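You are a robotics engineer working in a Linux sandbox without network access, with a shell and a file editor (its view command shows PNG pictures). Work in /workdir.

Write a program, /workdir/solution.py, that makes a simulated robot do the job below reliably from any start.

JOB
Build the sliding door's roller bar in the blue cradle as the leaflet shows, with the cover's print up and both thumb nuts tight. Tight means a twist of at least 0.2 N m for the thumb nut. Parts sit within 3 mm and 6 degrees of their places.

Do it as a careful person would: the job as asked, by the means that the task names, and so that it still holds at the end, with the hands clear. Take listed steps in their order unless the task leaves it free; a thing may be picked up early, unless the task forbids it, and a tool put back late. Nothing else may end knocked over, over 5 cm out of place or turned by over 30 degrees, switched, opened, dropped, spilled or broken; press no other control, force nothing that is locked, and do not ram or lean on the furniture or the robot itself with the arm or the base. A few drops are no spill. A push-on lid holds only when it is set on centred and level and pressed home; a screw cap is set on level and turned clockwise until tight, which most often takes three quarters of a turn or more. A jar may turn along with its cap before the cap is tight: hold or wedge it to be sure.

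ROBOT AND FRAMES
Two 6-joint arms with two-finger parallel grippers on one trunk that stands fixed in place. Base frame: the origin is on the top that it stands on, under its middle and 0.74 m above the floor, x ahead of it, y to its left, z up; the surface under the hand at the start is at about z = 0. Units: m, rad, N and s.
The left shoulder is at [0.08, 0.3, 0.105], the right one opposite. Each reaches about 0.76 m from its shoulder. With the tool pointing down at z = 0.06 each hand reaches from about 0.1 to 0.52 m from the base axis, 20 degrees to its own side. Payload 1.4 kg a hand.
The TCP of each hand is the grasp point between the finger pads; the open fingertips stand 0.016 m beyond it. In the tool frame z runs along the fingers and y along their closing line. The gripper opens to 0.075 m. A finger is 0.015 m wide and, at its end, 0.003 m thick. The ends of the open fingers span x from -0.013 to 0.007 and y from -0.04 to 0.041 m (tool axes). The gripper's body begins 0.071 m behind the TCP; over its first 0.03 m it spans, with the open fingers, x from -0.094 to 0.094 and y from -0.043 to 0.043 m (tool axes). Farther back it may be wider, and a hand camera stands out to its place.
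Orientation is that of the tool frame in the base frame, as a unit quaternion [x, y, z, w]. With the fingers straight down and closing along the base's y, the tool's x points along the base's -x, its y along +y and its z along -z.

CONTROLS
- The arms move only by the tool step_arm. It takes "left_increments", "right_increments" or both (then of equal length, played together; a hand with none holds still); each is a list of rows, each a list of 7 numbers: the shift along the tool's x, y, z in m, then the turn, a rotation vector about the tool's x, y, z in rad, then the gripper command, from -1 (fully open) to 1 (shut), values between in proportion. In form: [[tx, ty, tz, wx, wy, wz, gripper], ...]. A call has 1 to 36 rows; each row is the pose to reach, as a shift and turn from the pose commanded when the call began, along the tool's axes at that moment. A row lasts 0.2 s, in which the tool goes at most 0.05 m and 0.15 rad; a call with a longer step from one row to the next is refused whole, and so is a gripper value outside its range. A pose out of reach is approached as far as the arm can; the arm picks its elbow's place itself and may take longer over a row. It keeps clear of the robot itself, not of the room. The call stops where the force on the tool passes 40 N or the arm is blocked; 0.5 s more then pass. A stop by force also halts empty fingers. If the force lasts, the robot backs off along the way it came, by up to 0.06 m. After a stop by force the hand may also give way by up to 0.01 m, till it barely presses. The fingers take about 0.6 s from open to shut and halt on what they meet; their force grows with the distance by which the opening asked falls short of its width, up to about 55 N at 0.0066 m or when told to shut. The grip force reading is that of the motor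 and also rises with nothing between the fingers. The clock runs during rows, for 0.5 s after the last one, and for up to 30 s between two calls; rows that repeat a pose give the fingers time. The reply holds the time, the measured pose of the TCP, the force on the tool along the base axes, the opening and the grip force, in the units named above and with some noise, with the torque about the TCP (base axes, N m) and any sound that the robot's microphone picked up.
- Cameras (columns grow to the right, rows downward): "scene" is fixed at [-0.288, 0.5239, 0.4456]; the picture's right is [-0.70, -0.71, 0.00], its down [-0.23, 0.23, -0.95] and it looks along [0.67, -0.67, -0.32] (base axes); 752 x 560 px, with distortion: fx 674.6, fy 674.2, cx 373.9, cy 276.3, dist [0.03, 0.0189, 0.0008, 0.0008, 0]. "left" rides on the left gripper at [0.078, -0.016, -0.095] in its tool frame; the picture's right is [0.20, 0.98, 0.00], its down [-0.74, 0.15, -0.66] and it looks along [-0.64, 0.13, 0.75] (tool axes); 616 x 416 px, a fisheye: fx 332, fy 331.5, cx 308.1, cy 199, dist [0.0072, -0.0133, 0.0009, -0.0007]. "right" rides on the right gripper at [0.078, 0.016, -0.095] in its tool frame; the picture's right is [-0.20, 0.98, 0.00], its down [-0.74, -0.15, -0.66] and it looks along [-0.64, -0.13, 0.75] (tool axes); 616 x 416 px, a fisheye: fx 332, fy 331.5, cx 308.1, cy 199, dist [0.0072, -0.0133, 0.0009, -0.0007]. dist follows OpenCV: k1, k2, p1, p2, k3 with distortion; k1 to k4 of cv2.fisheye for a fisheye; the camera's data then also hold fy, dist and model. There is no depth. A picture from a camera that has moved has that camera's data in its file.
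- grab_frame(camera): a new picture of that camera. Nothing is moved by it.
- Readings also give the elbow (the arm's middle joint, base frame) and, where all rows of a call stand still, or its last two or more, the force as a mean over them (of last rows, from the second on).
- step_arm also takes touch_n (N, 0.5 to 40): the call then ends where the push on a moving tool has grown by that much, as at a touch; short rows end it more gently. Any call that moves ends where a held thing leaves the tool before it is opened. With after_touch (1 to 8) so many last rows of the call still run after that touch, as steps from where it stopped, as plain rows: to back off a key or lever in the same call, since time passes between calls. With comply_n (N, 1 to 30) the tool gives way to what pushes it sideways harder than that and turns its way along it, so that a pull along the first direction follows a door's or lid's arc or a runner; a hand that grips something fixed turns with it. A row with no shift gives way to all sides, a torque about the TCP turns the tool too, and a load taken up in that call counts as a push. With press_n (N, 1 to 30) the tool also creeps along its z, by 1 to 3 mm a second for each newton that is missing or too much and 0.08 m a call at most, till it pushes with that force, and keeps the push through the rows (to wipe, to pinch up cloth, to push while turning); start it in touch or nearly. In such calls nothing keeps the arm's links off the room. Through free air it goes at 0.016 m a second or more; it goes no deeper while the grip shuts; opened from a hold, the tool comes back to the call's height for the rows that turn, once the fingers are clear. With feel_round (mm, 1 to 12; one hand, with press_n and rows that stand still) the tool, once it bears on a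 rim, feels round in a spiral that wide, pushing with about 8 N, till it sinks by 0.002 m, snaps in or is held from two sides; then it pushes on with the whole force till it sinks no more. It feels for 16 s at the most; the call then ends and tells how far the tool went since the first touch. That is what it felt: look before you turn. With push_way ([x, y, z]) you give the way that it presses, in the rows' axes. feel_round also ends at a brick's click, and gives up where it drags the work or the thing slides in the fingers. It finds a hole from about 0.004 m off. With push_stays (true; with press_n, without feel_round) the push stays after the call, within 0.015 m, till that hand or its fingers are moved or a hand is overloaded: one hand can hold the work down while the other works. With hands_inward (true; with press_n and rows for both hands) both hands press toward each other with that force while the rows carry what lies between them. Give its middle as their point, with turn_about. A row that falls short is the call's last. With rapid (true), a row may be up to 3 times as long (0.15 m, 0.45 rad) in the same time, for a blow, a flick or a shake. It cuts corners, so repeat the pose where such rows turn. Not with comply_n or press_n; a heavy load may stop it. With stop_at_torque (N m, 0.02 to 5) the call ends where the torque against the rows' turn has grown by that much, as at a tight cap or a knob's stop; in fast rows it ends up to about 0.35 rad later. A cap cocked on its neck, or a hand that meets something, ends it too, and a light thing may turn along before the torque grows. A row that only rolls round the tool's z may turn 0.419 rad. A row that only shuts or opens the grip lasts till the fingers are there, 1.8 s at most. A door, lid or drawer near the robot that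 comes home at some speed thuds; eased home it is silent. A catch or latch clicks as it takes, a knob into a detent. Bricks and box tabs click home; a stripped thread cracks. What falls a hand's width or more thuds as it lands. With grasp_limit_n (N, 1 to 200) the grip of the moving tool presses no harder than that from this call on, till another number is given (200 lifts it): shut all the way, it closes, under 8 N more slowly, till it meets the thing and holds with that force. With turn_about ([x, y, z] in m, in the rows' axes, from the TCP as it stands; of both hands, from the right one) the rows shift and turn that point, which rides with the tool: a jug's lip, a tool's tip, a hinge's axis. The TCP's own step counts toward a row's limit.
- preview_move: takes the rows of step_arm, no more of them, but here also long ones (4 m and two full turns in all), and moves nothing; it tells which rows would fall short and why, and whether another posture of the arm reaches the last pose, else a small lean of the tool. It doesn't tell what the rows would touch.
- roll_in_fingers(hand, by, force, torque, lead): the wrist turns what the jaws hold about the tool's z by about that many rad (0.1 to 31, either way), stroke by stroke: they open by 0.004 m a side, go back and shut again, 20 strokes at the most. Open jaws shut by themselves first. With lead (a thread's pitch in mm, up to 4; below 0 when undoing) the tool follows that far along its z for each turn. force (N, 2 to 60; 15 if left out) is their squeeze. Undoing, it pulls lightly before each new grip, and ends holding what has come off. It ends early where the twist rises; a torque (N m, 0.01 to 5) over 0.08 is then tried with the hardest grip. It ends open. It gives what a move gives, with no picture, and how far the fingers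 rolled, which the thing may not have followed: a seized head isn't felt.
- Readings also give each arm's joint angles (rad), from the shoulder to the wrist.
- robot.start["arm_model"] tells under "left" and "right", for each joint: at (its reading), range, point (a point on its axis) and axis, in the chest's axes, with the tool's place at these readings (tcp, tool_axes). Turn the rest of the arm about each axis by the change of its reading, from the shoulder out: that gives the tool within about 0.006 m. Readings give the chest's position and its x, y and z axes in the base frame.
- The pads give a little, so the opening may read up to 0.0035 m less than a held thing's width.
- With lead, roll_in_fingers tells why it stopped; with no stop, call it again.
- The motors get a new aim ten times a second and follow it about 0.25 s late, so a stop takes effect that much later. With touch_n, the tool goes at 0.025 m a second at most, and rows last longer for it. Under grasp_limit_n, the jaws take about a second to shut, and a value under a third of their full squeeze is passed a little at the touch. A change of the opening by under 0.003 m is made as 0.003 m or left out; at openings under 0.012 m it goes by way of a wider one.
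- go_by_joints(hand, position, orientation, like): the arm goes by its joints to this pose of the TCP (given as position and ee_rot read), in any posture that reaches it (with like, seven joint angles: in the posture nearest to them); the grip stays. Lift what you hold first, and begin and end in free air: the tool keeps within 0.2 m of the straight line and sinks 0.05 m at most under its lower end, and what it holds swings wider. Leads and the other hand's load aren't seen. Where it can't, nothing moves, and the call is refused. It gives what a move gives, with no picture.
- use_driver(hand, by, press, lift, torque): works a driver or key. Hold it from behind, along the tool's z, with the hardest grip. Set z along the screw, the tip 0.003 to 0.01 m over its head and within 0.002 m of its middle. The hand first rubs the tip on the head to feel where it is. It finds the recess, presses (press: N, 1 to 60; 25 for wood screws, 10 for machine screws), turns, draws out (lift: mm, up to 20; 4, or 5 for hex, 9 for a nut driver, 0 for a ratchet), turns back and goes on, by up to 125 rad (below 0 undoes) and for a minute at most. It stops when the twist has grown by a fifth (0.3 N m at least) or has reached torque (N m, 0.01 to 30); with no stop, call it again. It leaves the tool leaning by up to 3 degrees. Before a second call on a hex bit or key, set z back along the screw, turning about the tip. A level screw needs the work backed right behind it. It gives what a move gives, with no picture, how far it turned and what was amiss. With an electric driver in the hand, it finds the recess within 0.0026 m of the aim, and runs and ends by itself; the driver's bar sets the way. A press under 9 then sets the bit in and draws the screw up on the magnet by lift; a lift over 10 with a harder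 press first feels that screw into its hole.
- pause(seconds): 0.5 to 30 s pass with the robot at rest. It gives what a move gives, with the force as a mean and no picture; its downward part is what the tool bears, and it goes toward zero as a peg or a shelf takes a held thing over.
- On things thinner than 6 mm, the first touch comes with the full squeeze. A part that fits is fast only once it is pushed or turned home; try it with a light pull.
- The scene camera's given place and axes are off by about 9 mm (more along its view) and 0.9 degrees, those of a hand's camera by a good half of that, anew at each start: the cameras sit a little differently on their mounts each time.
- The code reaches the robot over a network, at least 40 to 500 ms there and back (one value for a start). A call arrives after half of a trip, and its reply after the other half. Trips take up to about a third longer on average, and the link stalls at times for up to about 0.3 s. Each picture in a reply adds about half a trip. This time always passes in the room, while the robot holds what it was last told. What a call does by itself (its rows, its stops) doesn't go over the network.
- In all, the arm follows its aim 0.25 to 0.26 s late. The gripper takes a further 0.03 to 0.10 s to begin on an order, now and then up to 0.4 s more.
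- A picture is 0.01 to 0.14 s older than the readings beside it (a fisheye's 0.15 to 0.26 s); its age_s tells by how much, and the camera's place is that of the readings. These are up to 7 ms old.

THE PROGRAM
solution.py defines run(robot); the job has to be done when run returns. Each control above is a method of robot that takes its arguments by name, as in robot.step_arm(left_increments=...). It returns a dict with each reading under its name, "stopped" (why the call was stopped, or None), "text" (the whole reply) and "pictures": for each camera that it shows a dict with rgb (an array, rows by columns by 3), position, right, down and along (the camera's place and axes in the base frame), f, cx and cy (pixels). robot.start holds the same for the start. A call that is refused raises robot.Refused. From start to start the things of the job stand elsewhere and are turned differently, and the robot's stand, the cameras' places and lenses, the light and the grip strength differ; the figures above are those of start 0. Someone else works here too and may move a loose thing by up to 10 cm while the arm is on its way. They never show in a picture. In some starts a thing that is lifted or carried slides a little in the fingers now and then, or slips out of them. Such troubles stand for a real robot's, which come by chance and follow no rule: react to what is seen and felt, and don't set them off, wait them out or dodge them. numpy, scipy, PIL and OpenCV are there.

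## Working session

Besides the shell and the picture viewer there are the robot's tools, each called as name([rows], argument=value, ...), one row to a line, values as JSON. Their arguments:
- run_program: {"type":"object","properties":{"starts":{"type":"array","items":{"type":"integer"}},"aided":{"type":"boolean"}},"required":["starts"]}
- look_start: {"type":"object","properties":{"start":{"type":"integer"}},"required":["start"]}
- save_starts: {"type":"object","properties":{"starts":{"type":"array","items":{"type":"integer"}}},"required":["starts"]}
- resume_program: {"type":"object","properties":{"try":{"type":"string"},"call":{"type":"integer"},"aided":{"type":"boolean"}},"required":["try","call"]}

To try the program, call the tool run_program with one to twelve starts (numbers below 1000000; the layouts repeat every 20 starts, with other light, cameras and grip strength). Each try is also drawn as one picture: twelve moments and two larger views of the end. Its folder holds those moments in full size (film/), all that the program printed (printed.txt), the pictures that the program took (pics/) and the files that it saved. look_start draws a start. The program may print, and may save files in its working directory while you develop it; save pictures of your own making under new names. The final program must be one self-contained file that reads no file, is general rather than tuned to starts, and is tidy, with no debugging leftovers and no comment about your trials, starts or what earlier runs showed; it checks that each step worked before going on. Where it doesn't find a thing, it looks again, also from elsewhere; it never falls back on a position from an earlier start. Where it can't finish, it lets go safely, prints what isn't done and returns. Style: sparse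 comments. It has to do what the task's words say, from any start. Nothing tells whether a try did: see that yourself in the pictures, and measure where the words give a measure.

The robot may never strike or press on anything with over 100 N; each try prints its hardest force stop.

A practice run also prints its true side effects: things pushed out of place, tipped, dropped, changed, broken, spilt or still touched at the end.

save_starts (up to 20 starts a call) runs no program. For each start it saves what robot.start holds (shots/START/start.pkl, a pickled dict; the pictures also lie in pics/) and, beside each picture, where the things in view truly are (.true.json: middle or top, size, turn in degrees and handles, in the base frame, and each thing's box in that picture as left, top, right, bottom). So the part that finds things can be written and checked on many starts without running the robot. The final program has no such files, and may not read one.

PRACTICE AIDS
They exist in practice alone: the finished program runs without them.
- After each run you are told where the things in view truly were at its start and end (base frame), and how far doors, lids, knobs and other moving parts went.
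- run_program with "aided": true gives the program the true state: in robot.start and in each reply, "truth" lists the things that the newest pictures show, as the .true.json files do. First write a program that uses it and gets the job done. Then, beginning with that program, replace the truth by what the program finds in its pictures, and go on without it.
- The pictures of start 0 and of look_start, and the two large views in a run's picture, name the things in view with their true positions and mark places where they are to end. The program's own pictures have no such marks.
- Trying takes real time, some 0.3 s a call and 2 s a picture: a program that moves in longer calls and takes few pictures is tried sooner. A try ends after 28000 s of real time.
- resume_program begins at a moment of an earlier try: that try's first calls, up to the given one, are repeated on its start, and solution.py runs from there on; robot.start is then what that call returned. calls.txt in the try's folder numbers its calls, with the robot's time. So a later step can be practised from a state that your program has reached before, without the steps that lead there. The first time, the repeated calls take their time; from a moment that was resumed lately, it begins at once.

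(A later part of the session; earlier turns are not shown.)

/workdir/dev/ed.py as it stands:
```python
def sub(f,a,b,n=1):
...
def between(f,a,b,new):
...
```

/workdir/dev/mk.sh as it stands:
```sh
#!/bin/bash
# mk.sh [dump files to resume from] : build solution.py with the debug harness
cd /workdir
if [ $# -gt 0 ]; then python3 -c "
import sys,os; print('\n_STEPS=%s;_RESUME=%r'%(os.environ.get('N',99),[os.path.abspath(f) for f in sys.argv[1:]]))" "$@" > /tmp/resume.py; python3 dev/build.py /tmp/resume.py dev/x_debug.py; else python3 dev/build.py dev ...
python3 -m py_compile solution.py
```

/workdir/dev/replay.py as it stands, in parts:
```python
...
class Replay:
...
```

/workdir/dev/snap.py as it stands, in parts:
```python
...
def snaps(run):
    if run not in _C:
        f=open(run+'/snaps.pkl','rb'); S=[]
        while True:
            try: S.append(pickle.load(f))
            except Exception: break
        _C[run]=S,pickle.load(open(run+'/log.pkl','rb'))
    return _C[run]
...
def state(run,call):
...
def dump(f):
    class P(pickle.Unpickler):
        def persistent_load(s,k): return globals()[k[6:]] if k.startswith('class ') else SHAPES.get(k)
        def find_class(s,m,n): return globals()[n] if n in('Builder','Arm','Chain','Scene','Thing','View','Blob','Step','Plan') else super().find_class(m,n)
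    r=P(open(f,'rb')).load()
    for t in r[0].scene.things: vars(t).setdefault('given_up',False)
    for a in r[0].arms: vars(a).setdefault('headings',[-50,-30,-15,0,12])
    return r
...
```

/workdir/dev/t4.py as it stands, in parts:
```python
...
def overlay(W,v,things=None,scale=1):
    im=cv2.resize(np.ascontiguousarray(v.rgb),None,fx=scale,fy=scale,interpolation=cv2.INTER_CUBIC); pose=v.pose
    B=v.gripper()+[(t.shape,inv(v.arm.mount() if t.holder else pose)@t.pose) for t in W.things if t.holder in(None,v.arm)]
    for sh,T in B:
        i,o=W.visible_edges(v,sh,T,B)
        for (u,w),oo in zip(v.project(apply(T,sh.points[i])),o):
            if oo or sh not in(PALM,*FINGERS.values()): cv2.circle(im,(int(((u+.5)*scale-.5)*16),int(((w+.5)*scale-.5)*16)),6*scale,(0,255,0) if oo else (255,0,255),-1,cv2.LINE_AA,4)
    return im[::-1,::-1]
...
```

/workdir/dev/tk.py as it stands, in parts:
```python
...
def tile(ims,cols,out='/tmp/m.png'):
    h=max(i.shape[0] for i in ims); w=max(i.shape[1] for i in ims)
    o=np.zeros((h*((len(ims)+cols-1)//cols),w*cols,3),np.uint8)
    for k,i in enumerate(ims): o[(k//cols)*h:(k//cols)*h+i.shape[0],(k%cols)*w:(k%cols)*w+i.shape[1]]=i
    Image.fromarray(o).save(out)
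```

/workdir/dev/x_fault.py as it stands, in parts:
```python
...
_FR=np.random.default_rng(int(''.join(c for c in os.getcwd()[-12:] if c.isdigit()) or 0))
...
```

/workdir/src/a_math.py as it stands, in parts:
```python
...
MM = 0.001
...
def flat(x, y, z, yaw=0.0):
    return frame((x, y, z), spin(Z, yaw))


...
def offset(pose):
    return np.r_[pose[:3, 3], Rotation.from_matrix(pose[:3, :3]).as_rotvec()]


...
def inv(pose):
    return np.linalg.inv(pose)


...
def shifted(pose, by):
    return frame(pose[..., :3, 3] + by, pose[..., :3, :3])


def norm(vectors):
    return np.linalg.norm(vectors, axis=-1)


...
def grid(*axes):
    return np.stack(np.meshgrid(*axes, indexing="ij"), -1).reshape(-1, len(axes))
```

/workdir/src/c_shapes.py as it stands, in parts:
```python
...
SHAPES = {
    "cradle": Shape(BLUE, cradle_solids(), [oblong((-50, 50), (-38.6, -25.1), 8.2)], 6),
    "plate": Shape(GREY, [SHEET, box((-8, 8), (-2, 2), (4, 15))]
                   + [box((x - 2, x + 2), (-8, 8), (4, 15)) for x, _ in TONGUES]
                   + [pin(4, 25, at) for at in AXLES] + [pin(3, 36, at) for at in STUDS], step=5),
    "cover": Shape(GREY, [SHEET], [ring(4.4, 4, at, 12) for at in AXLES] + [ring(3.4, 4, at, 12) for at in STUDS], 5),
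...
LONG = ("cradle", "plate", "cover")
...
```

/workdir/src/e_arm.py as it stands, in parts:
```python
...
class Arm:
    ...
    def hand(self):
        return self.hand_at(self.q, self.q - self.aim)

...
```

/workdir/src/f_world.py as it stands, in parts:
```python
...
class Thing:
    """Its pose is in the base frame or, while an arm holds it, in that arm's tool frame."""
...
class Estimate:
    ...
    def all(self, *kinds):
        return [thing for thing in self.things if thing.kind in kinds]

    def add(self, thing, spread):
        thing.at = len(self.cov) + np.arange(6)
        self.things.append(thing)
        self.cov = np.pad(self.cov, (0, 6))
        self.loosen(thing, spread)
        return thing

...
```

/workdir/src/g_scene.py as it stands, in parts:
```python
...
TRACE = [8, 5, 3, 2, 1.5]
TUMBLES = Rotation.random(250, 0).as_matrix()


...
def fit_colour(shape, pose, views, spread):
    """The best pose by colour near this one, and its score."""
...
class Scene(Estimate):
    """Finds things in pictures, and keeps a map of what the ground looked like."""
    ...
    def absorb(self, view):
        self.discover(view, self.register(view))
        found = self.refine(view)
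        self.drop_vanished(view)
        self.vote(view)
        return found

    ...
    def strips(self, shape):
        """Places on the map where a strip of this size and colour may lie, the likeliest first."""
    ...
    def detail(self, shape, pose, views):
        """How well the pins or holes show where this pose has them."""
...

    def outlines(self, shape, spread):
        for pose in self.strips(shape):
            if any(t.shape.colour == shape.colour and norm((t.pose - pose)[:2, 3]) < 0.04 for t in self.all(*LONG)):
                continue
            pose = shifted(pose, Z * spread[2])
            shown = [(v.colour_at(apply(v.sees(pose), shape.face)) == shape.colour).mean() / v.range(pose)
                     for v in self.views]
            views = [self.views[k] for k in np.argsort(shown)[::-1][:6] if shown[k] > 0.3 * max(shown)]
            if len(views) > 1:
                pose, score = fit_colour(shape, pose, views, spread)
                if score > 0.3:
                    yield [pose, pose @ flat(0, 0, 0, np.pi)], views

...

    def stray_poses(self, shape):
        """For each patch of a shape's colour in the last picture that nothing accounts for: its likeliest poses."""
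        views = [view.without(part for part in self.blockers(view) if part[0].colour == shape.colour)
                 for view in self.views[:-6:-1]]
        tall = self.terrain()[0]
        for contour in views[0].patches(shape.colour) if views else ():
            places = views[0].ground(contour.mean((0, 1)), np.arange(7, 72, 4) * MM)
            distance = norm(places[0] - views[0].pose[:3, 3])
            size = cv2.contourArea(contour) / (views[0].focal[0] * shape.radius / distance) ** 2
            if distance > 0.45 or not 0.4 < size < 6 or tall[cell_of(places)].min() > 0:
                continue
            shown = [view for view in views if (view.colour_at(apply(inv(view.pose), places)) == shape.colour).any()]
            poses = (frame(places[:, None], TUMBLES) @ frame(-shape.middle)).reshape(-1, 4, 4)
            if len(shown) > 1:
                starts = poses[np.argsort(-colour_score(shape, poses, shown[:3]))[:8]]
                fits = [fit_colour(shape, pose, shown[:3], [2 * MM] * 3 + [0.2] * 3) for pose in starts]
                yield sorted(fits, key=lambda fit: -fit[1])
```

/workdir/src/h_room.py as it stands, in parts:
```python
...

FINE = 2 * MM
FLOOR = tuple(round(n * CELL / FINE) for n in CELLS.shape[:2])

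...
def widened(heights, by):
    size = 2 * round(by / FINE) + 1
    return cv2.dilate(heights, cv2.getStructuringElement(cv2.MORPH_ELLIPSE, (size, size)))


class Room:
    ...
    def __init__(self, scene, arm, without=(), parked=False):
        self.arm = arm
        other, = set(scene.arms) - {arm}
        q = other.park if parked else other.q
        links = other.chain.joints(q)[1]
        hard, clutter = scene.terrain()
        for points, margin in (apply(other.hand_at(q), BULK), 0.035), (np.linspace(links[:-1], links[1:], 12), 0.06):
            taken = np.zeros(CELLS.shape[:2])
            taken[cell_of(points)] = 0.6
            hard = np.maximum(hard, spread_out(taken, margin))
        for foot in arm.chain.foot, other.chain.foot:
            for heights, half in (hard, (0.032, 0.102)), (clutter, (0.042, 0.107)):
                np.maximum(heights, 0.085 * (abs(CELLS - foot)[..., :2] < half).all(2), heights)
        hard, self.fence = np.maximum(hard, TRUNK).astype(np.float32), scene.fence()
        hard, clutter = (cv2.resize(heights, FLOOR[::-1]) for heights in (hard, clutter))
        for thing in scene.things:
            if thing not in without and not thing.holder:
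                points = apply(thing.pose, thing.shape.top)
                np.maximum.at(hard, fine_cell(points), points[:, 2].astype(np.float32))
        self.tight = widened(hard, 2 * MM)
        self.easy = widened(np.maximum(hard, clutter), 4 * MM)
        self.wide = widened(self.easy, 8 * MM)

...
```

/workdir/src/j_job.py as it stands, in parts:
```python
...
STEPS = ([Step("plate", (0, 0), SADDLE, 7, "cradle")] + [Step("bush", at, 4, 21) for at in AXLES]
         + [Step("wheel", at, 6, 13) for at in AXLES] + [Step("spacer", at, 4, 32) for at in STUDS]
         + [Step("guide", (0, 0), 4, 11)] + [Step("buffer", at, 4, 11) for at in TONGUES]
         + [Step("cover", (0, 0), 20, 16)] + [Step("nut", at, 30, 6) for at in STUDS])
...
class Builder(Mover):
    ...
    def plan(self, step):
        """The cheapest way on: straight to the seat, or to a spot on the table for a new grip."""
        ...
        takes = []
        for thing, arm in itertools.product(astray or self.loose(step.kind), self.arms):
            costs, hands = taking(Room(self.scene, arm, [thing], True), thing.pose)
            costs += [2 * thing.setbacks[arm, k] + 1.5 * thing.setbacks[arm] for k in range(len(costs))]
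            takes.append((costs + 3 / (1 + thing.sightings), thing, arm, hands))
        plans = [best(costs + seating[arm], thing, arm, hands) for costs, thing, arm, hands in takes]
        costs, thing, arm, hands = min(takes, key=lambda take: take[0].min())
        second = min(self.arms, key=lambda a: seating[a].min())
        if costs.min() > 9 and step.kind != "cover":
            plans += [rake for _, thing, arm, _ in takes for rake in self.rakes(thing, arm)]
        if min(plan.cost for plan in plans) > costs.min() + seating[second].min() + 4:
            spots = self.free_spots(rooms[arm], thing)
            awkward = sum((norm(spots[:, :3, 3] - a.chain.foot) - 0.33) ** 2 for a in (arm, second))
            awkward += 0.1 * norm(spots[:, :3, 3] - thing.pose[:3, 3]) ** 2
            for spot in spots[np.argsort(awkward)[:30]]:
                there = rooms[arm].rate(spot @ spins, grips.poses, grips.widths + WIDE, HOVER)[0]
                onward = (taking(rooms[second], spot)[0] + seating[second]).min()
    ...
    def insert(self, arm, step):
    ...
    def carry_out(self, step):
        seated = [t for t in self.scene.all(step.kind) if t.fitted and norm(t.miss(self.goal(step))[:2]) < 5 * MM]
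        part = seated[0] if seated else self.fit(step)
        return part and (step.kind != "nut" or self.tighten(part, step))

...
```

```bash
cd /workdir && cat dev/x_fault.py dev/mkf.sh dev/drops.py; cat dev/replay.py; grep -n "cover" runs/030*/log.txt | grep -v "look\|arrive" | cut -c1-170 | head -40
```

```text
# test harness only: lets carried things fall at a random moment
_FR=np.random.default_rng(int(''.join(c for c in os.getcwd()[-12:] if c.isdigit()) or 0))
_fsend=Mover.send; _fbring=Builder.bring; _ffit=Builder.fit
def _send2(s,arm,aims,**o):
    if _S.get('drop') and arm.held and len(aims)>8:
        _S['drop']=False; k=int(_FR.integers(2,min(19,len(aims)-4))); w=arm.holding[1]; call=s.call
        def c(name,**kw):
            rows=kw[arm.side+'_increments']; rows[k+5:]=[]
            for r in rows[k:k+4]: r[6]=float(1-2*(w+0.006)/OPEN)
            d=dict(call(name,**kw)); d['stopped']='the held thing left the tool'; _log('FAULT',arm.held.kind,'row',k,'#%d'%_S['calls'],_fmt(arm.held.placed())); return d
        s.call=c
        try: r=_fsend(s,arm,aims,**o)
        finally: del s.call
        s.sync(arm); _fsend(s,arm,[arm.aim]*2); return r
    return _fsend(s,arm,aims,**o)
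def _bring2(s,arm,*a):
    _S['drop']=_S.pop('armed',False)
    try: return _fbring(s,arm,*a)
    finally: _S['drop']=False
def _fit3(s,step):
    if step not in _S.setdefault('had',[]): _S['had'].append(step); _S['armed']=_FR.random()<_FP.get(step.kind,_FP['*'])
    return _ffit(s,step)
Mover.send=_send2; Builder.bring=_bring2; Builder.fit=_fit3
if _FP.get('skip'):
    PATIENCE=_FP['skip']
    def _as(s):
        while s.steps:
            st=s.steps[0]
            if st.kind=='plate':
                if not s.persist(s.carry_out,st): return
            else:
                try: ok=s.fit(st)
                except Exception: _log(traceback.format_exc()); ok=False; s.stand_back()
                if not ok: print('failed',_fmt(st))
            s.steps.pop(0)
    Builder.assemble=_as
    Mover.search.__defaults__=(8,)
#!/bin/bash
# mkf.sh "{'*':1,'skip':150}" [dumps]: debug build with injected drops
cd /workdir; P=$1; shift; dev/mk.sh "$@"; echo "_FP=$P" >> solution.py; cat dev/x_fault.py >> solution.py; python3 -m py_compile solution.py
import sys,pickle,numpy as np,re
NAME={'axle plate':'plate','cover plate':'cover','track guide':'guide','flanged bush':'bush','grooved wheel':'wheel','spacer sleeve':'spacer','end buffer':'buffer','thumb nut':'nut'}
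def drops(run):
    L=pickle.load(open(run+'/log.pkl','rb')); log=open(run+'/log.txt').read()
    for m in re.finditer(r'FAULT (\w+) row (\d+) #(\d+) T\[(.*)\]',log):
        kind,c,p=m[1],int(m[3]),np.array(m[4].split(),float)/1e3
        old=[np.array(t['centre']) for n,k,d in L[:c] for t in d.get('truth') or [] if NAME.get(t['name'])==kind]; hit=None
        for i in range(c,min(c+25,len(L))):
            new=[t for t in L[i][2].get('truth') or [] if NAME.get(t['name'])==kind and all(np.linalg.norm(o-t['centre'])>0.002 for o in old)]
            if new: hit=i,min(new,key=lambda t:np.linalg.norm(p-t['centre'])); break
        yield kind,int(m[2]),c,p,hit
if __name__=='__main__':
    for run in sys.argv[1:]:
        print(run[-2:],' | '.join('%s r%d #%d '%(k[:3],r,c)+('?' if not h else 'd%d z%d t%d'%(1e3*np.linalg.norm((p-h[1]['centre'])[:2]),h[1]['centre'][2]*1e3,h[1]['tilt'])) for k,r,c,p,h in drops(run)))
"""replay(run, upto=None): runs src against a recorded try; returns the builder as it is when the record (or upto calls) ends"""
import sys; sys.path.insert(0,'/workdir/dev')
from snap import *
class End(BaseException): pass
class Replay:
    class Refused(Exception): pass
    def __init__(s,run,upto=None):
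        s.run=run; s.L=pickle.load(open(run+'/log.pkl','rb')); s.k=0; s.upto=upto or len(s.L)-1; s.n=dict(left=0,right=0,scene=0)
        s.start=s.L[0][2]
        for c,p in s.start['pictures'].items(): p['rgb']=pic(run,0,c)
    def __getattr__(s,name):
        def f(**kw):
            if s.k>=s.upto: raise End
            s.k+=1; n,a,d=s.L[s.k]
            if n!=name: print('diverged at',s.k,name,n); raise End
            for c,p in d['pictures'].items(): s.n[c]+=1; d=dict(d,pictures={c:dict(p,rgb=pic(s.run,s.n[c],c))})
            return d
        return f
def save(b,f,*a):
    class P(pickle.Pickler):
        def persistent_id(s,o):
            if isinstance(o,type) and globals().get(o.__name__) is o: return 'class '+o.__name__
            if isinstance(o,Shape): return [k for k,v in SHAPES.items() if v is o][0]
            if isinstance(o,Replay): return 'robot'
    P(open(f,'wb')).dump((b,a))
if __name__=='__main__':
    for run in sys.argv[1:]:
        R=Replay(run); arrive=Mover.arrive
        def hook(self,*a,**k):
            r=arrive(self,*a,**k)
            if not r: save(self,run+'/dump_%d_arrive.pkl'%R.k,*a); print(run,R.k,'arrive failed')
            return r
        fit=Builder.fit
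        def hook2(self,step):
            save(self,run+'/dump_%d_fit.pkl'%R.k,STEPS.index(step)); return fit(self,step)
        Mover.arrive=hook; Builder.fit=hook2
        try: globals()['run']=run; b=Builder(R); b.survey(); [b.fit(s) for s in STEPS]
        except End: pass
        Mover.arrive=arrive; Builder.fit=fit
runs/030_start82/log.txt:574:[1235 #550] fit cover@[0 0]
runs/030_start82/log.txt:575:  plan cover@[0 0] -> (5.08 cover[ 479 -152   14] R 20 T[ 479 -153   28] None) pitch 10 lean 0 width 46
runs/030_start82/log.txt:578:  plan cover@[0 0] -> (5.04 cover[ 480 -152   14] R 20 T[ 480 -153   28] None) pitch 10 lean 0 width 46
runs/030_start82/log.txt:579:  [1241 #552] grasp (5.04 cover[ 480 -152   14] R 20 T[ 480 -153   28] None)
runs/030_start82/log.txt:581:    -> cover(held) width 45.2
runs/030_start82/log.txt:582:  [1250 #556] insert R cover@[0 0]
runs/030_start82/log.txt:583:    FAULT cover row 15 #557 T[242 102  90]
runs/030_start82/log.txt:591:  plan cover@[0 0] -> (8.07 cover[391   4   4] R 49 T[393   1  22] None) pitch 18 lean 8 width 46
runs/030_start82/log.txt:594:  plan cover@[0 0] -> (7.91 cover[390   4   4] R 49 T[393   1  22] None) pitch 18 lean 8 width 46
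runs/030_start82/log.txt:595:  [1273 #565] grasp (7.91 cover[390   4   4] R 49 T[393   1  22] None)
runs/030_start82/log.txt:597:    -> cover(held) width 45.1
runs/030_start82/log.txt:598:  [1282 #569] insert R cover@[0 0]
runs/030_start82/log.txt:611:  -> cover[327  51  44] 
runs/030_start85/log.txt:587:[1417 #570] fit cover@[0 0]
runs/030_start85/log.txt:588:  plan cover@[0 0] -> (5.15 cover[ 485 -223   14] R 20 T[ 485 -224   28] None) pitch 10 lean 0 width 46
runs/030_start85/log.txt:591:  plan cover@[0 0] -> (5.05 cover[ 485 -223   14] R 20 T[ 485 -224   28] None) pitch 10 lean 0 width 46
runs/030_start85/log.txt:592:  [1427 #573] grasp (5.05 cover[ 485 -223   14] R 20 T[ 485 -224   28] None)
runs/030_start85/log.txt:594:    -> cover(held) width 45.4
runs/030_start85/log.txt:595:  [1435 #577] insert R cover@[0 0]
runs/030_start85/log.txt:596:    FAULT cover row 6 #578 T[314 -11  85]
runs/030_start85/log.txt:604:  plan cover@[0 0] -> (inf cover[ 448 -162    8] L 0 T[ 443 -168   20] None) pitch -41 lean 18 width 46
runs/030_start88/log.txt:696:[1546 #675] fit cover@[0 0]
runs/030_start88/log.txt:697:  plan cover@[0 0] -> (5.02 cover[ 452 -324   14] R 19 T[ 452 -323   27] None) pitch 0 lean 0 width 46
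runs/030_start88/log.txt:701:  plan cover@[0 0] -> (4.78 cover[ 452 -324   14] R 19 T[ 452 -323   27] None) pitch 0 lean 0 width 46
runs/030_start88/log.txt:702:  [1561 #678] grasp (4.78 cover[ 452 -324   14] R 19 T[ 452 -323   27] None)
runs/030_start88/log.txt:704:    -> cover(held) width 45.3
runs/030_start88/log.txt:705:  [1571 #682] insert R cover@[0 0]
runs/030_start88/log.txt:706:    FAULT cover row 13 #683 T[ 331 -222   77]
runs/030_start90/log.txt:597:[1213 #585] fit cover@[0 0]
runs/030_start90/log.txt:598:  plan cover@[0 0] -> (8.27 cover[471 -76  14] R 22 T[471 -80  28] None) pitch 25 lean 0 width 46
runs/030_start90/log.txt:602:  plan cover@[0 0] -> (8.03 cover[471 -76  14] R 22 T[471 -80  28] None) pitch 25 lean 0 width 46
runs/030_start90/log.txt:603:  [1229 #590] grasp (8.03 cover[471 -76  14] R 22 T[471 -80  28] None)
runs/030_start90/log.txt:605:    -> cover(held) width 45.1
runs/030_start90/log.txt:606:  [1238 #594] insert R cover@[0 0]
runs/030_start90/log.txt:607:    FAULT cover row 5 #595 T[383  88  75]
runs/030_start90/log.txt:615:  plan cover@[0 0] -> (8.17 cover[469 -69  13] R 22 T[469 -73  27] None) pitch 25 lean 0 width 46
runs/030_start90/log.txt:618:  plan cover@[0 0] -> (8 cover[468 -69  13] R 22 T[468 -73  28] None) pitch 25 lean 0 width 46
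runs/030_start90/log.txt:619:  [1258 #603] grasp (8 cover[468 -69  13] R 22 T[468 -73  28] None)
runs/030_start90/log.txt:621:    -> cover(held) width 45.1
runs/030_start90/log.txt:622:  [1266 #607] insert R cover@[0 0]
```

```bash
cd /workdir && cat dev/ed.py dev/lib.py dev/snap.py && cat src/e_arm.py | sed -n 1,64p && ls runs/031_start108 runs/030_start88 | grep dump | tr '\n' ' '
```

```text
def sub(f,a,b,n=1):
    f=f if '/' in f else '/workdir/src/'+f.replace('.py','')+'.py'; s=open(f).read(); assert s.count(a)>=1,(f,a); open(f,'w').write(s.replace(a,b) if n==0 else s.replace(a,b,n))
def between(f,a,b,new):
    f=f if '/' in f else '/workdir/src/'+f.replace('.py','')+'.py'; s=open(f).read(); i=s.index(a); j=s.index(b,i+1) if b else len(s); open(f,'w').write(s[:i]+new+s[j:])
import glob,pickle,os,sys,time,json
from PIL import Image
for _f in sorted(glob.glob('/workdir/src/[a-z]_*.py')): exec(compile(open(_f).read(),_f,'exec'))
np.set_printoptions(precision=2,suppress=True,linewidth=200)
U=np.r_[[1e3]*3,[1/DEG]*3]
def tile(ims,cols,out='/tmp/m.png'):
    h=max(i.shape[0] for i in ims); w=max(i.shape[1] for i in ims)
    o=np.zeros((h*((len(ims)+cols-1)//cols),w*cols,3),np.uint8)
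    for k,i in enumerate(ims): o[(k//cols)*h:(k//cols)*h+i.shape[0],(k%cols)*w:(k%cols)*w+i.shape[1]]=i
    Image.fromarray(o).save(out)
"""snap helpers: state(run,call) -> (scene, view) as before that picture was absorbed"""
import sys; sys.path.insert(0,'/workdir/dev')
from lib import *
_C={}; RES=1
def snaps(run):
    if run not in _C:
        f=open(run+'/snaps.pkl','rb'); S=[]
        while True:
            try: S.append(pickle.load(f))
            except Exception: break
        _C[run]=S,pickle.load(open(run+'/log.pkl','rb'))
    return _C[run]
def pic(run,k,side):
    return np.array(Image.open(sorted(glob.glob('%s/pics/*_%s.png'%(run,side)),key=lambda f:int(f.split('/')[-1].split('_')[0]))[k-os.path.exists(run+'/dump_0_fit.pkl')*RES]).convert('RGB'))
def state(run,call):
    S,L=snaps(run); c,side,k,b=[s for s in S if s[0]==call][-1]; d=pickle.loads(b)
    arms=[Arm(L[0][2],s) for s in('left','right')] if 'arm_model' in L[0][2] and len(L[0][2]['pictures'])>1 else dump(glob.glob(run+'/dump_0_fit.pkl')[0])[0].arms; W=Scene(arms); A={a.side:a for a in arms}
    for a,x in zip(arms,d['arms']): vars(a).update(x)
    W.cov=d['cov'].astype(float)
    for x in d['things']:
        t=Thing(x['kind'],x['pose']); vars(t).update(x); t.setbacks=collections.Counter(); t.holder=A.get(x['holder']); W.things.append(t)
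        if t.holder: t.holder.held=t
    v=View.__new__(View); vars(v).update(d['view']); v.arm=A[side]; v.rgb=pic(run,k,side); v.classify(); return W,v
def dump(f):
    class P(pickle.Unpickler):
        def persistent_load(s,k): return globals()[k[6:]] if k.startswith('class ') else SHAPES.get(k)
        def find_class(s,m,n): return globals()[n] if n in('Builder','Arm','Chain','Scene','Thing','View','Blob','Step','Plan') else super().find_class(m,n)
    r=P(open(f,'rb')).load()
    for t in r[0].scene.things: vars(t).setdefault('given_up',False)
    for a in r[0].arms: vars(a).setdefault('headings',[-50,-30,-15,0,12])
    return r
def overlay(W,v,scale=3,at=None,half=(100,70),dots=True):
    im=cv2.resize(np.ascontiguousarray(v.rgb),None,fx=scale,fy=scale,interpolation=cv2.INTER_CUBIC); B=W.blockers(v)
    for sh,T in B if dots else []:
        i,o=W.visible_edges(v,sh,T,B)
        for (u,w),oo in zip(v.project(apply(T,sh.points[i])),o):
            if oo or sh not in(PALM,*FINGERS.values()): cv2.circle(im,(int(((u+.5)*scale-.5)*16),int(((w+.5)*scale-.5)*16)),max(12,5*scale),(0,255,0) if oo else (255,0,255),-1,cv2.LINE_AA,4)
    if at is not None:
        u,w=np.clip(v.project(apply(inv(v.pose),at)),half,v.corner-half).astype(int); im=im[(w-half[1])*scale:(w+half[1])*scale,(u-half[0])*scale:(u+half[0])*scale]
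    return np.ascontiguousarray(im[::-1,::-1])
def tcp(v): return apply(v.arm.hand_at(v.q,v.slack),PAD)
if __name__=='__main__':
    a=sys.argv; run=a[1]; scale=int(a[2]); ims=[]; raw='raw' in a
    for c in [x for x in a[3:] if x.isdigit()]:
        W,v=state(run,int(c)); f=W.absorb(v); print(c,' '.join('%s:%.2f'%(t.kind,x) for t,x in f.items()))
        ims.append(overlay(W,v,scale,tcp(v) if scale>1 else None,(320//scale,220//scale),not raw))
    tile(ims,2)


# ---------------------------------------------------------------- arms

# An arm's errors: its stand, joint zeros, give under friction, sag under weight, play, camera mount.
STAND, ZERO, GIVE, SAG, PLAY, MOUNT = (slice(k, k + 6) for k in range(0, 36, 6))
ERROR_MEAN = np.r_[0, 0, 0, 0, -0.011, 0, np.zeros(6), 0.42, 0, 0, 0.05, 0.2, 0.1, 0, 0, 0, 0.01, 0.012, np.zeros(13)]
ERROR_SPREAD = np.r_[[0.004] * 3, [0.007] * 3, 0.025, 0.012, 0.012, [0.045] * 3, 0.15, 0.08, 0.08, 0.1, 0.15, 0.3,
                     0, 0.001, 0.001, 0.004, 0.004, 0, [0.0012] * 3, [0.0025] * 3, 0.0035, 0.0035, 0.007, [0.006] * 3]
LAGS = np.array([[-7, -24, -19, -12, -8, -9], [7, 16, 14, 12, 10, 9]]) * 0.001
OPEN = 0.075


class Arm:
    """Readings, commanded posture and estimated errors of one arm."""

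    def __init__(self, start, side):
        self.side, self.inward = side, -1 if side == "left" else 1
        self.chain = Chain(start["arm_model"][side], np.array(start["chest position"]))
        self.errors, self.at, self.table = ERROR_MEAN.copy(), None, None
        self.grip, self.held, self.holding = -1.0, None, None
        self.park, self.headings = None, [-50, -30, -15, 0, 12]
        self.lags, self.ways = LAGS.copy(), np.ones(6, int)
        self.read(start)
        self.aim = self.noted = self.q
        picture = start["pictures"][side]
        axes = Rotation.from_matrix(np.array([picture[key] for key in ("right", "down", "along")]).T).as_matrix()
        self.camera = inv(self.chain.tool(self.q)) @ frame(picture["position"], axes)

    def read(self, reply):
        q = np.array(reply[self.side + "_joint angles"])[ACTIVE]
        tool, slope = self.chain.tool(q), self.chain.jacobian(q)[:3]
        miss = (reply[self.side + "_position"] - tool[:3, 3]) @ tool[:3, :3]
        self.q = q + slope.T @ np.linalg.solve(slope @ slope.T + 0.01 * np.eye(3), miss)
        self.width = reply[self.side + "_grip_width"]
        self.force = np.array(reply[self.side + "_wrist_force"])

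    def mount(self):
        return self.camera @ nudge(self.errors[MOUNT])

    def stand(self):
        return frame(self.chain.foot) @ nudge(self.errors[STAND]) @ frame(-self.chain.foot)

    def bending(self, q, slack=0.0):
        e = self.errors
        return e[ZERO] + e[GIVE] * slack + e[SAG] * self.chain.weight(q) + e[PLAY]

    def hand_at(self, q, slack=0.0):
        """Where the tool truly is at these joint readings."""
        return self.stand() @ self.chain.tool(q + self.bending(q, slack))

    def hand(self):
        return self.hand_at(self.q, self.q - self.aim)

    def posture(self, hand, slack=0.0):
        """Joint readings at which the tool truly has this pose."""
        q = self.chain.solve(inv(self.stand()) @ hand)
        return q - self.bending(q - self.errors[ZERO], slack)

    def slope(self, q, slack):
        """How the true tool pose follows the errors."""
        joints = self.chain.jacobian(q + self.bending(q, slack))
        stand = adjoint(inv(self.hand_at(q, slack)) @ frame(self.chain.foot))
        return np.hstack([stand, joints, joints * slack, joints * self.chain.weight(q), joints, np.zeros((6, 6))])
dump_117_fit.pkl dump_126_arrive.pkl dump_177_fit.pkl dump_237_fit.pkl dump_293_fit.pkl dump_302_arrive.pkl dump_324_fit.pkl dump_333_arrive.pkl dump_357_fit.pkl dump_368_arrive.pkl dump_388_fit.pkl dump_388_plan.pkl dump_405_fit.pkl dump_438_fit.pkl dump_45_fit.pkl dump_543_fit.pkl dump_57_arrive.pkl dump_595_fit.pkl dump_630_fit.pkl dump_675_fit.pkl dump_711_fit.pkl dump_742_fit.pkl dump_84_fit.pkl dump_95_arrive.pkl dump_118_fit.pkl dump_153_fit.pkl dump_171_fit.pkl dump_190_fit.pkl dump_207_fit.pkl dump_224_fit.pkl dump_241_fit.pkl dump_260_fit.pkl dump_278_fit.pkl dump_297_fit.pkl dump_316_fit.pkl dump_351_fit.pkl dump_360_arrive.pkl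 dump_445_fit.pkl dump_49_fit.pkl dump_552_fit.pkl dump_74_fit.pkl dump_94_fit.pkl 
```

```bash
cd /workdir && cat > dev/rep.py <<'E'
"""rep(run, start, upto): resume from dump_start_fit.pkl and replay the record to call upto"""
from replay import *
def rep(run,start,upto):
    b,(k,)=dump('%s/dump_%d_fit.pkl'%(run,start)); R=Replay(run,upto); R.k=start
    for n,a,d in R.L[1:start+1]:
        for c in d['pictures']: R.n[c]+=1
    b.robot=R; b.scene.views=[]; b.steps=STEPS[k:]
    for key,v in vars(Scene(b.arms)).items(): vars(b.scene).setdefault(key,v)
    try: b.carry_out(STEPS[k])
    except End: pass
    return b
E
cat > dev/t41.py <<'E'
from rep import *
ims=[]
for run,s,u in (('runs/031_start108',351,372),):
    b=rep(run,s,u); W=b.scene; print(b.robot.k,len(W.views)); sh=SHAPES['cover']
    print([ (t['centre'],t['tilt']) for t in b.robot.L[u-1][2]['truth'] if 'cover' in t['name']])
    for off in ([0,0,0.03],[0.03,0.02,0.02],[-0.02,-0.03,0.03]):
        pose=W.all('plate')[0].pose@flat(*off)
        p,sc=fit_colour(sh,pose,W.views,[0.02, 0.012, 0.01, 0.25, 0.04, 0.04]); print(p[:3,3]*1e3,offset(inv(W.all('plate')[0].pose)@p)*U,sc,[W.detail(s_,q,W.views) for s_ in (sh,SHAPES['plate']) for q in (p,p@flat(0,0,0,np.pi))])
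    print('strips',[x[:2,3] for x in W.strips(sh)])
    W.add(Thing('cover',p),np.zeros(6))
    ims+=[overlay(W,v,1) for v in W.views]
tile(ims,2)
E
OMP_NUM_THREADS=1 python3 dev/t41.py
```

```text
372 4
[([0.33, -0.25, 0.046], 1)]
[ 339.41 -245.88   44.61] [ 0.35  0.61 20.49  1.56 -0.3  -0.54] 0.7430555555555556 [np.float32(0.61306775), np.float32(0.08491401), np.float32(0.19515544), np.float32(0.2015568)]
[ 339.19 -245.61   44.47] [ 0.07  0.4  20.34  2.25 -0.43 -0.4 ] 0.7378472222222222 [np.float32(0.6799194), np.float32(0.08066088), np.float32(0.20343348), np.float32(0.19984682)]
[ 339.19 -245.79   44.51] [ 0.25  0.4  20.38  2.14 -0.34 -0.6 ] 0.7430555555555556 [np.float32(0.688269), np.float32(0.081106104), np.float32(0.20511231), np.float32(0.20021203)]
strips [array([ 0.86, -0.9 ]), array([-0.16,  0.39]), array([ 0.86, -0.52]), array([ 0.41, -0.24])]
```

View /tmp/m.png

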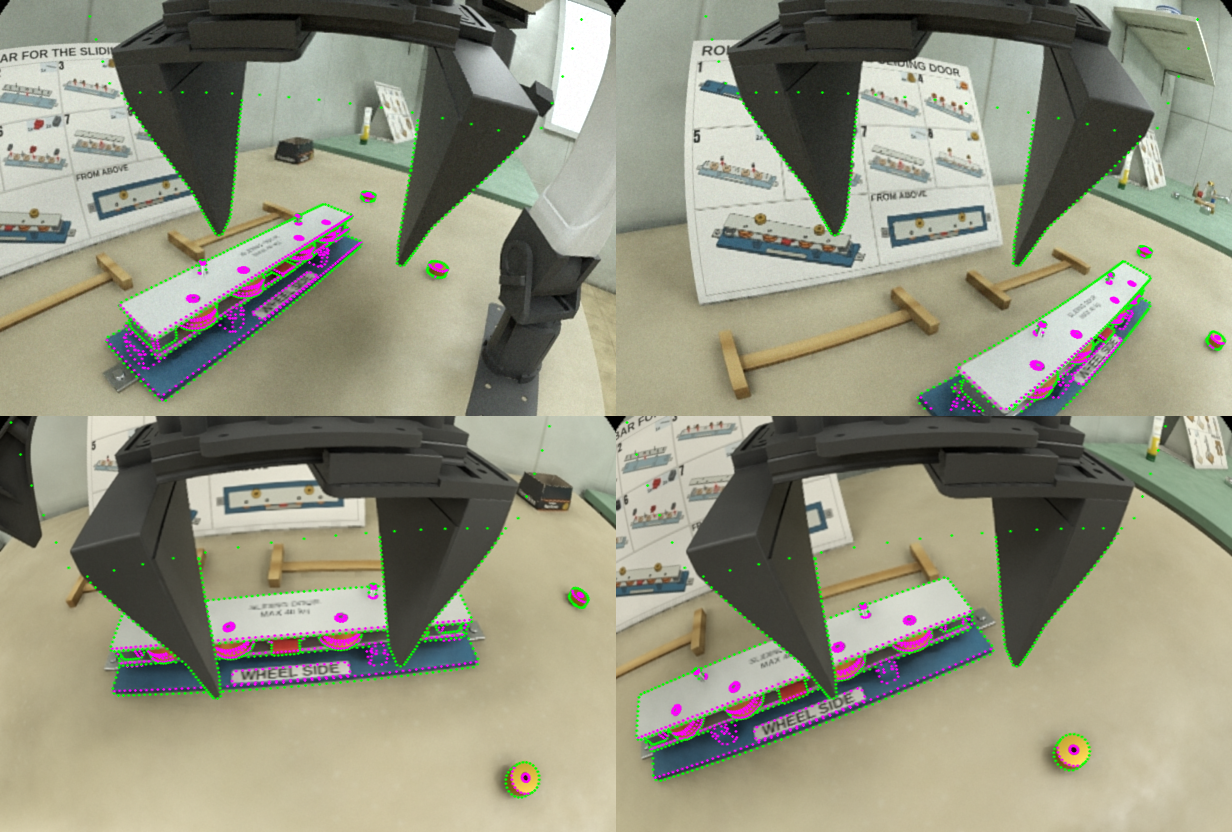

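```bash
cd /workdir && cat > dev/t41.py <<'E'
from rep import *
ims=[]
for run,a,u in (('runs/030_start82',558,564),('runs/030_start85',579,590),('runs/030_start90',596,602),('runs/030_start88',684,696)):
    S,L=snaps(run); vs=[]
    for c in [s[0] for s in S if a<=s[0]<=u][:4]:
        W,v=state(run,c); W.absorb(v); vs.append(v)
    sh=SHAPES['cover']
    print(run,len(vs),[ (t['centre'],t['tilt'],t['yaw']) for t in L[c][2]['truth'] if 'cover' in t['name']])
    for off in ([0,0,0.02],[0.03,0.02,0.02],[-0.02,-0.03,0.03]):
        pose=W.all('plate')[0].pose@flat(*off)
        p,sc=fit_colour(sh,pose,vs,[0.02, 0.008, 0.01, 0.25, 0.04, 0.04]); print(offset(inv(W.all('plate')[0].pose)@p)*U,round(sc,2),np.array([W.detail(s_,q,vs) for s_ in (sh,SHAPES['plate']) for q in (p,p@flat(0,0,0,np.pi))]))
    ims+=[overlay(W,vs[-1],1,dots=False)]
tile(ims,2)
E
OMP_NUM_THREADS=1 python3 dev/t41.py
```

```text
runs/030_start82 2 [([0.394, 0.004, 0.006], 9, -88.0)]
[ 8.22  2.21 18.71 32.58 -0.91  4.3 ] 0.26 [0.27 0.24 0.33 0.28]
[55.52 38.45  5.99 -9.95 -5.31 -5.03] 0.64 [0.27 0.06 0.25 0.13]
[-11.8  -27.22  -8.38   2.32   0.66   0.12] 0.16 [0.35 0.29 0.24 0.31]
runs/030_start85 4 []
[-0.92 -5.66  5.88  3.64  2.34  1.99] 0.35 [0.22 0.21 0.28 0.25]
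[-1.65 -1.81  1.25  6.5   3.72  2.67] 0.32 [0.28 0.17 0.34 0.21]
[ -0.99 -24.74  -9.95   4.13  -0.89   0.29] 0.16 [0.25 0.22 0.27 0.29]
runs/030_start90 2 [([0.456, -0.075, 0.016], 0, -94.0)]
[-19.22   3.76  -3.29  11.24   1.75   0.25] 0.2 [0.31 0.23 0.32 0.37]
[-21.63  12.22  -4.1  -16.04   1.32   1.42] 0.18 [0.38 0.31 0.28 0.17]
[  4.49 -27.71  -9.63 -22.45  -1.92  -1.07] 0.18 [0.33 0.25 0.28 0.35]
runs/030_start88 4 [([0.329, -0.25, 0.045], 1, -90.0)]
[ 0.47 -0.32 19.74  3.16  0.54 -0.13] 0.63 [0.75 0.09 0.2  0.2 ]
[-0.32  1.97 16.64  3.26 -0.57 -0.89] 0.6 [0.48 0.09 0.18 0.21]
[ 0.37 -0.07 19.23  3.22  0.56 -0.07] 0.62 [0.75 0.09 0.2  0.19]
```

View /tmp/m.png

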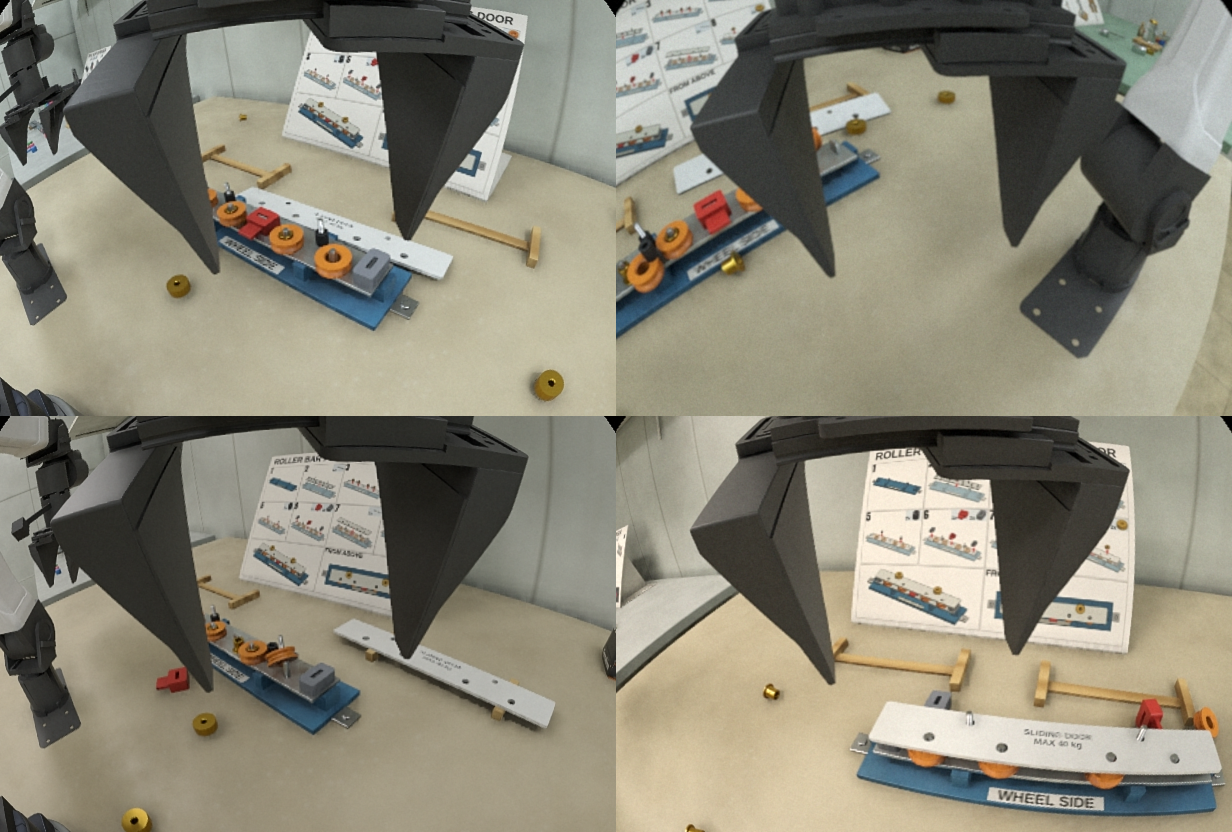

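```bash
cd /workdir && cp src/g_scene.py bak/g_scene_with_strays.py && python3 - <<'E'
import sys; sys.path.insert(0,'dev')
from ed import *
between('g_scene','\n    def stray_poses',None,'')
sub('g_scene','TUMBLES = Rotation.random(250, 0).as_matrix()\n','')
between('g_scene','    def outlines','            pose = shifted(pose, Z * spread[2])','''    def outlines(self, shape, spread):
        """Fits a strip wherever one may lie: at new places on the map, and on top of the work."""
        alike, askew = [t for t in self.all(*LONG) if t.shape.colour == shape.colour], grid((-1, 1), (-1, 1))
        starts = [pose for pose in self.strips(shape) if all(norm((t.pose - pose)[:2, 3]) > 0.04 for t in alike)]
        starts += [t.pose @ flat(0, 0.02 * y, 0.015, 0.15 * yaw) for t in alike if t.fitted for y, yaw in [(0, 0), *askew]]
        for pose in starts:
''')
sub('h_room','''        self.tight = widened(hard, 2 * MM)
''','''        self.tight = widened(np.where(hard > 0, hard, -GRAZE), 2 * MM)
''')
sub('h_room','FINE = 2 * MM\n','FINE, GRAZE = 2 * MM, np.float32(3 * MM)\n')
sub('j_job','''        if costs.min() > 9 and step.kind != "cover":''','''        if costs.min() > (30 if step.kind == "cover" else 9):''')
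sub('/workdir/dev/x_fault.py',"    _S['drop']=_S.pop('armed',False)","    _S['drop']=_S.get('armed',0)>0; _S['armed']=_S.get('armed',0)-1")
sub('/workdir/dev/x_fault.py',"_S['armed']=_FR.random()<_FP.get(step.kind,_FP['*'])","_S['armed']=int(_FR.random()+_FP.get(step.kind,_FP['*']))")
open('/workdir/dev/x_fault.py','a').write("if _FP.get('stop'): STEPS=STEPS[:_FP['stop']]\n")
E
tail -5 src/g_scene.py; grep -n "tight" src/h_room.py src/i_move.py src/j_job.py | cut -c1-170
cat > dev/t42.py <<'E'
from snap import *
for f in sys.argv[1:]:
    b,a=dump(f); b.time=0
    if a[0].kind=='cover': p=b.plan(a[0]); print(f,p.cost,p.arm.side,p.grip,p.hand[:3,3],p.spot is not None)
E
OMP_NUM_THREADS=1 python3 dev/t42.py runs/030_start*/dump_*plan.pkl; ls runs/030_start85/dump*
```

```text
                holes = [self.detail(SHAPES["cover"], pose, views) for pose in poses]
                pose = poses[np.argmax(holes)]
                kind = "plate" if self.detail(SHAPES["plate"], pose, views) > 0.64 * max(holes) else "cover"
                if max(holes) > 1.6 * min(holes) + 0.04 and not self.all(kind):
                    self.adopt(kind, pose, [0.005, 0.004, 0.004, 0.08, 0.02, 0.02], views)
src/h_room.py:59:        self.tight = widened(np.where(hard > 0, hard, -GRAZE), 2 * MM)
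src/h_room.py:89:        blocked = np.minimum(self.gap(self.tight, hand, finger_points(width + slacks)), own) < 0
src/h_room.py:112:        """Room for the arm and its load: above the wide map, above the tight one, and within the table's edges."""
src/h_room.py:119:        rooms = self.over(self.wide, points), self.over(self.tight, points), self.inside(points[:, ::3])
src/h_room.py:133:            tight, easy = (np.minimum(self.over(heights, fingers), body) for heights in (self.tight, self.easy))
src/h_room.py:135:            costs[at] = (np.where(np.minimum(tight, own) > 0, 0, np.inf) + 3 * np.clip(-easy / (4 * MM), 0, 1)
src/h_room.py:164:        (first, last), tight, inside = self.headroom(np.array([start, goal]), opening) - 2 * MM
src/h_room.py:165:        for corners in self.detours(start, goal) if tight[1] > -0.015 else ():
src/h_room.py:169:            least = np.array(np.broadcast_arrays(np.minimum(wide, 0.012), min(*tight, 0), min(*inside - 0.01, 0.01)))
src/j_job.py:100:                costs += 9 + 20 * (self.awkwardness(spot) + (room.tight[fine_cell(swept)] > 0).mean())
src/j_job.py:299:    def tighten(self, nut, step):
src/j_job.py:421:        return part and (step.kind != "nut" or self.tighten(part, step))
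src/j_job.py:464:    print(f"Not done: {left}." if left else "The roller bar is built and both nuts are tight.")
runs/030_start85/dump_101_fit.pkl
runs/030_start85/dump_130_fit.pkl
runs/030_start85/dump_164_fit.pkl
runs/030_start85/dump_201_fit.pkl
runs/030_start85/dump_236_fit.pkl
runs/030_start85/dump_301_fit.pkl
runs/030_start85/dump_337_fit.pkl
runs/030_start85/dump_368_fit.pkl
runs/030_start85/dump_36_fit.pkl
runs/030_start85/dump_36_plan.pkl
runs/030_start85/dump_402_fit.pkl
runs/030_start85/dump_40_plan.pkl
runs/030_start85/dump_440_fit.pkl
runs/030_start85/dump_457_fit.pkl
runs/030_start85/dump_47_arrive.pkl
runs/030_start85/dump_496_fit.pkl
runs/030_start85/dump_528_fit.pkl
runs/030_start85/dump_53_plan.pkl
runs/030_start85/dump_570_fit.pkl
runs/030_start85/dump_600_fit.pkl
runs/030_start85/dump_60_plan.pkl
runs/030_start85/dump_631_fit.pkl
runs/030_start85/dump_78_plan.pkl
runs/030_start85/dump_82_plan.pkl
```

```bash
cd /workdir && cat > dev/t42.py <<'E'
from snap import *
for f in sys.argv[1:]:
    b,a=dump(f); b.time=0
    for t in b.scene.things: t.given_up=False
    p=b.plan(STEPS[14]); print(f,p.cost,p.arm.side,p.grip,p.hand[:3,3],p.spot is not None)
E
OMP_NUM_THREADS=1 python3 dev/t42.py runs/030_start85/dump_600_fit.pkl runs/031_start10[258]/dump_3[0-9][0-9]_fit.pkl; awk 'length>120{print FILENAME": "FNR": "length}' src/*.py
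```

```text
runs/030_start85/dump_600_fit.pkl 9.786578567717282 right 48 [ 0.44 -0.16  0.02] False
runs/031_start102/dump_312_fit.pkl 5.299767742408921 right 20 [ 0.48 -0.15  0.03] False
src/g_scene.py: 224: 123Traceback (most recent call last):
  File "/workdir/dev/t42.py", line 5, in <module>
    p=b.plan(STEPS[14]); print(f,p.cost,p.arm.side,p.grip,p.hand[:3,3],p.spot is not None)
  File "/workdir/src/j_job.py", line 125, in plan
    costs, thing, arm, hands = min(takes, key=lambda take: take[0].min())
                               ~~~^^^^^^^^^^^^^^^^^^^^^^^^^^^^^^^^^^^^^^^
ValueError: min() iterable argument is empty
```

```bash
cd /workdir && python3 - <<'E'
import sys; sys.path.insert(0,'dev')
from ed import *
sub('g_scene','''        alike, askew = [t for t in self.all(*LONG) if t.shape.colour == shape.colour], grid((-1, 1), (-1, 1))
''','''        alike = [t for t in self.all(*LONG) if t.shape.colour == shape.colour]
''')
sub('g_scene','''        starts += [t.pose @ flat(0, 0.02 * y, 0.015, 0.15 * yaw) for t in alike if t.fitted for y, yaw in [(0, 0), *askew]]
''','''        starts += [t.pose @ flat(0, y, 0.015, yaw) for t in alike if t.fitted
                   for y, yaw in [(0, 0), *grid((-0.02, 0.02), (-0.15, 0.15))]]
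''')
E
dev/mkf.sh "{'*':0,'cover':3,'plate':1,'stop':15}"
```

```text
(no output)
```

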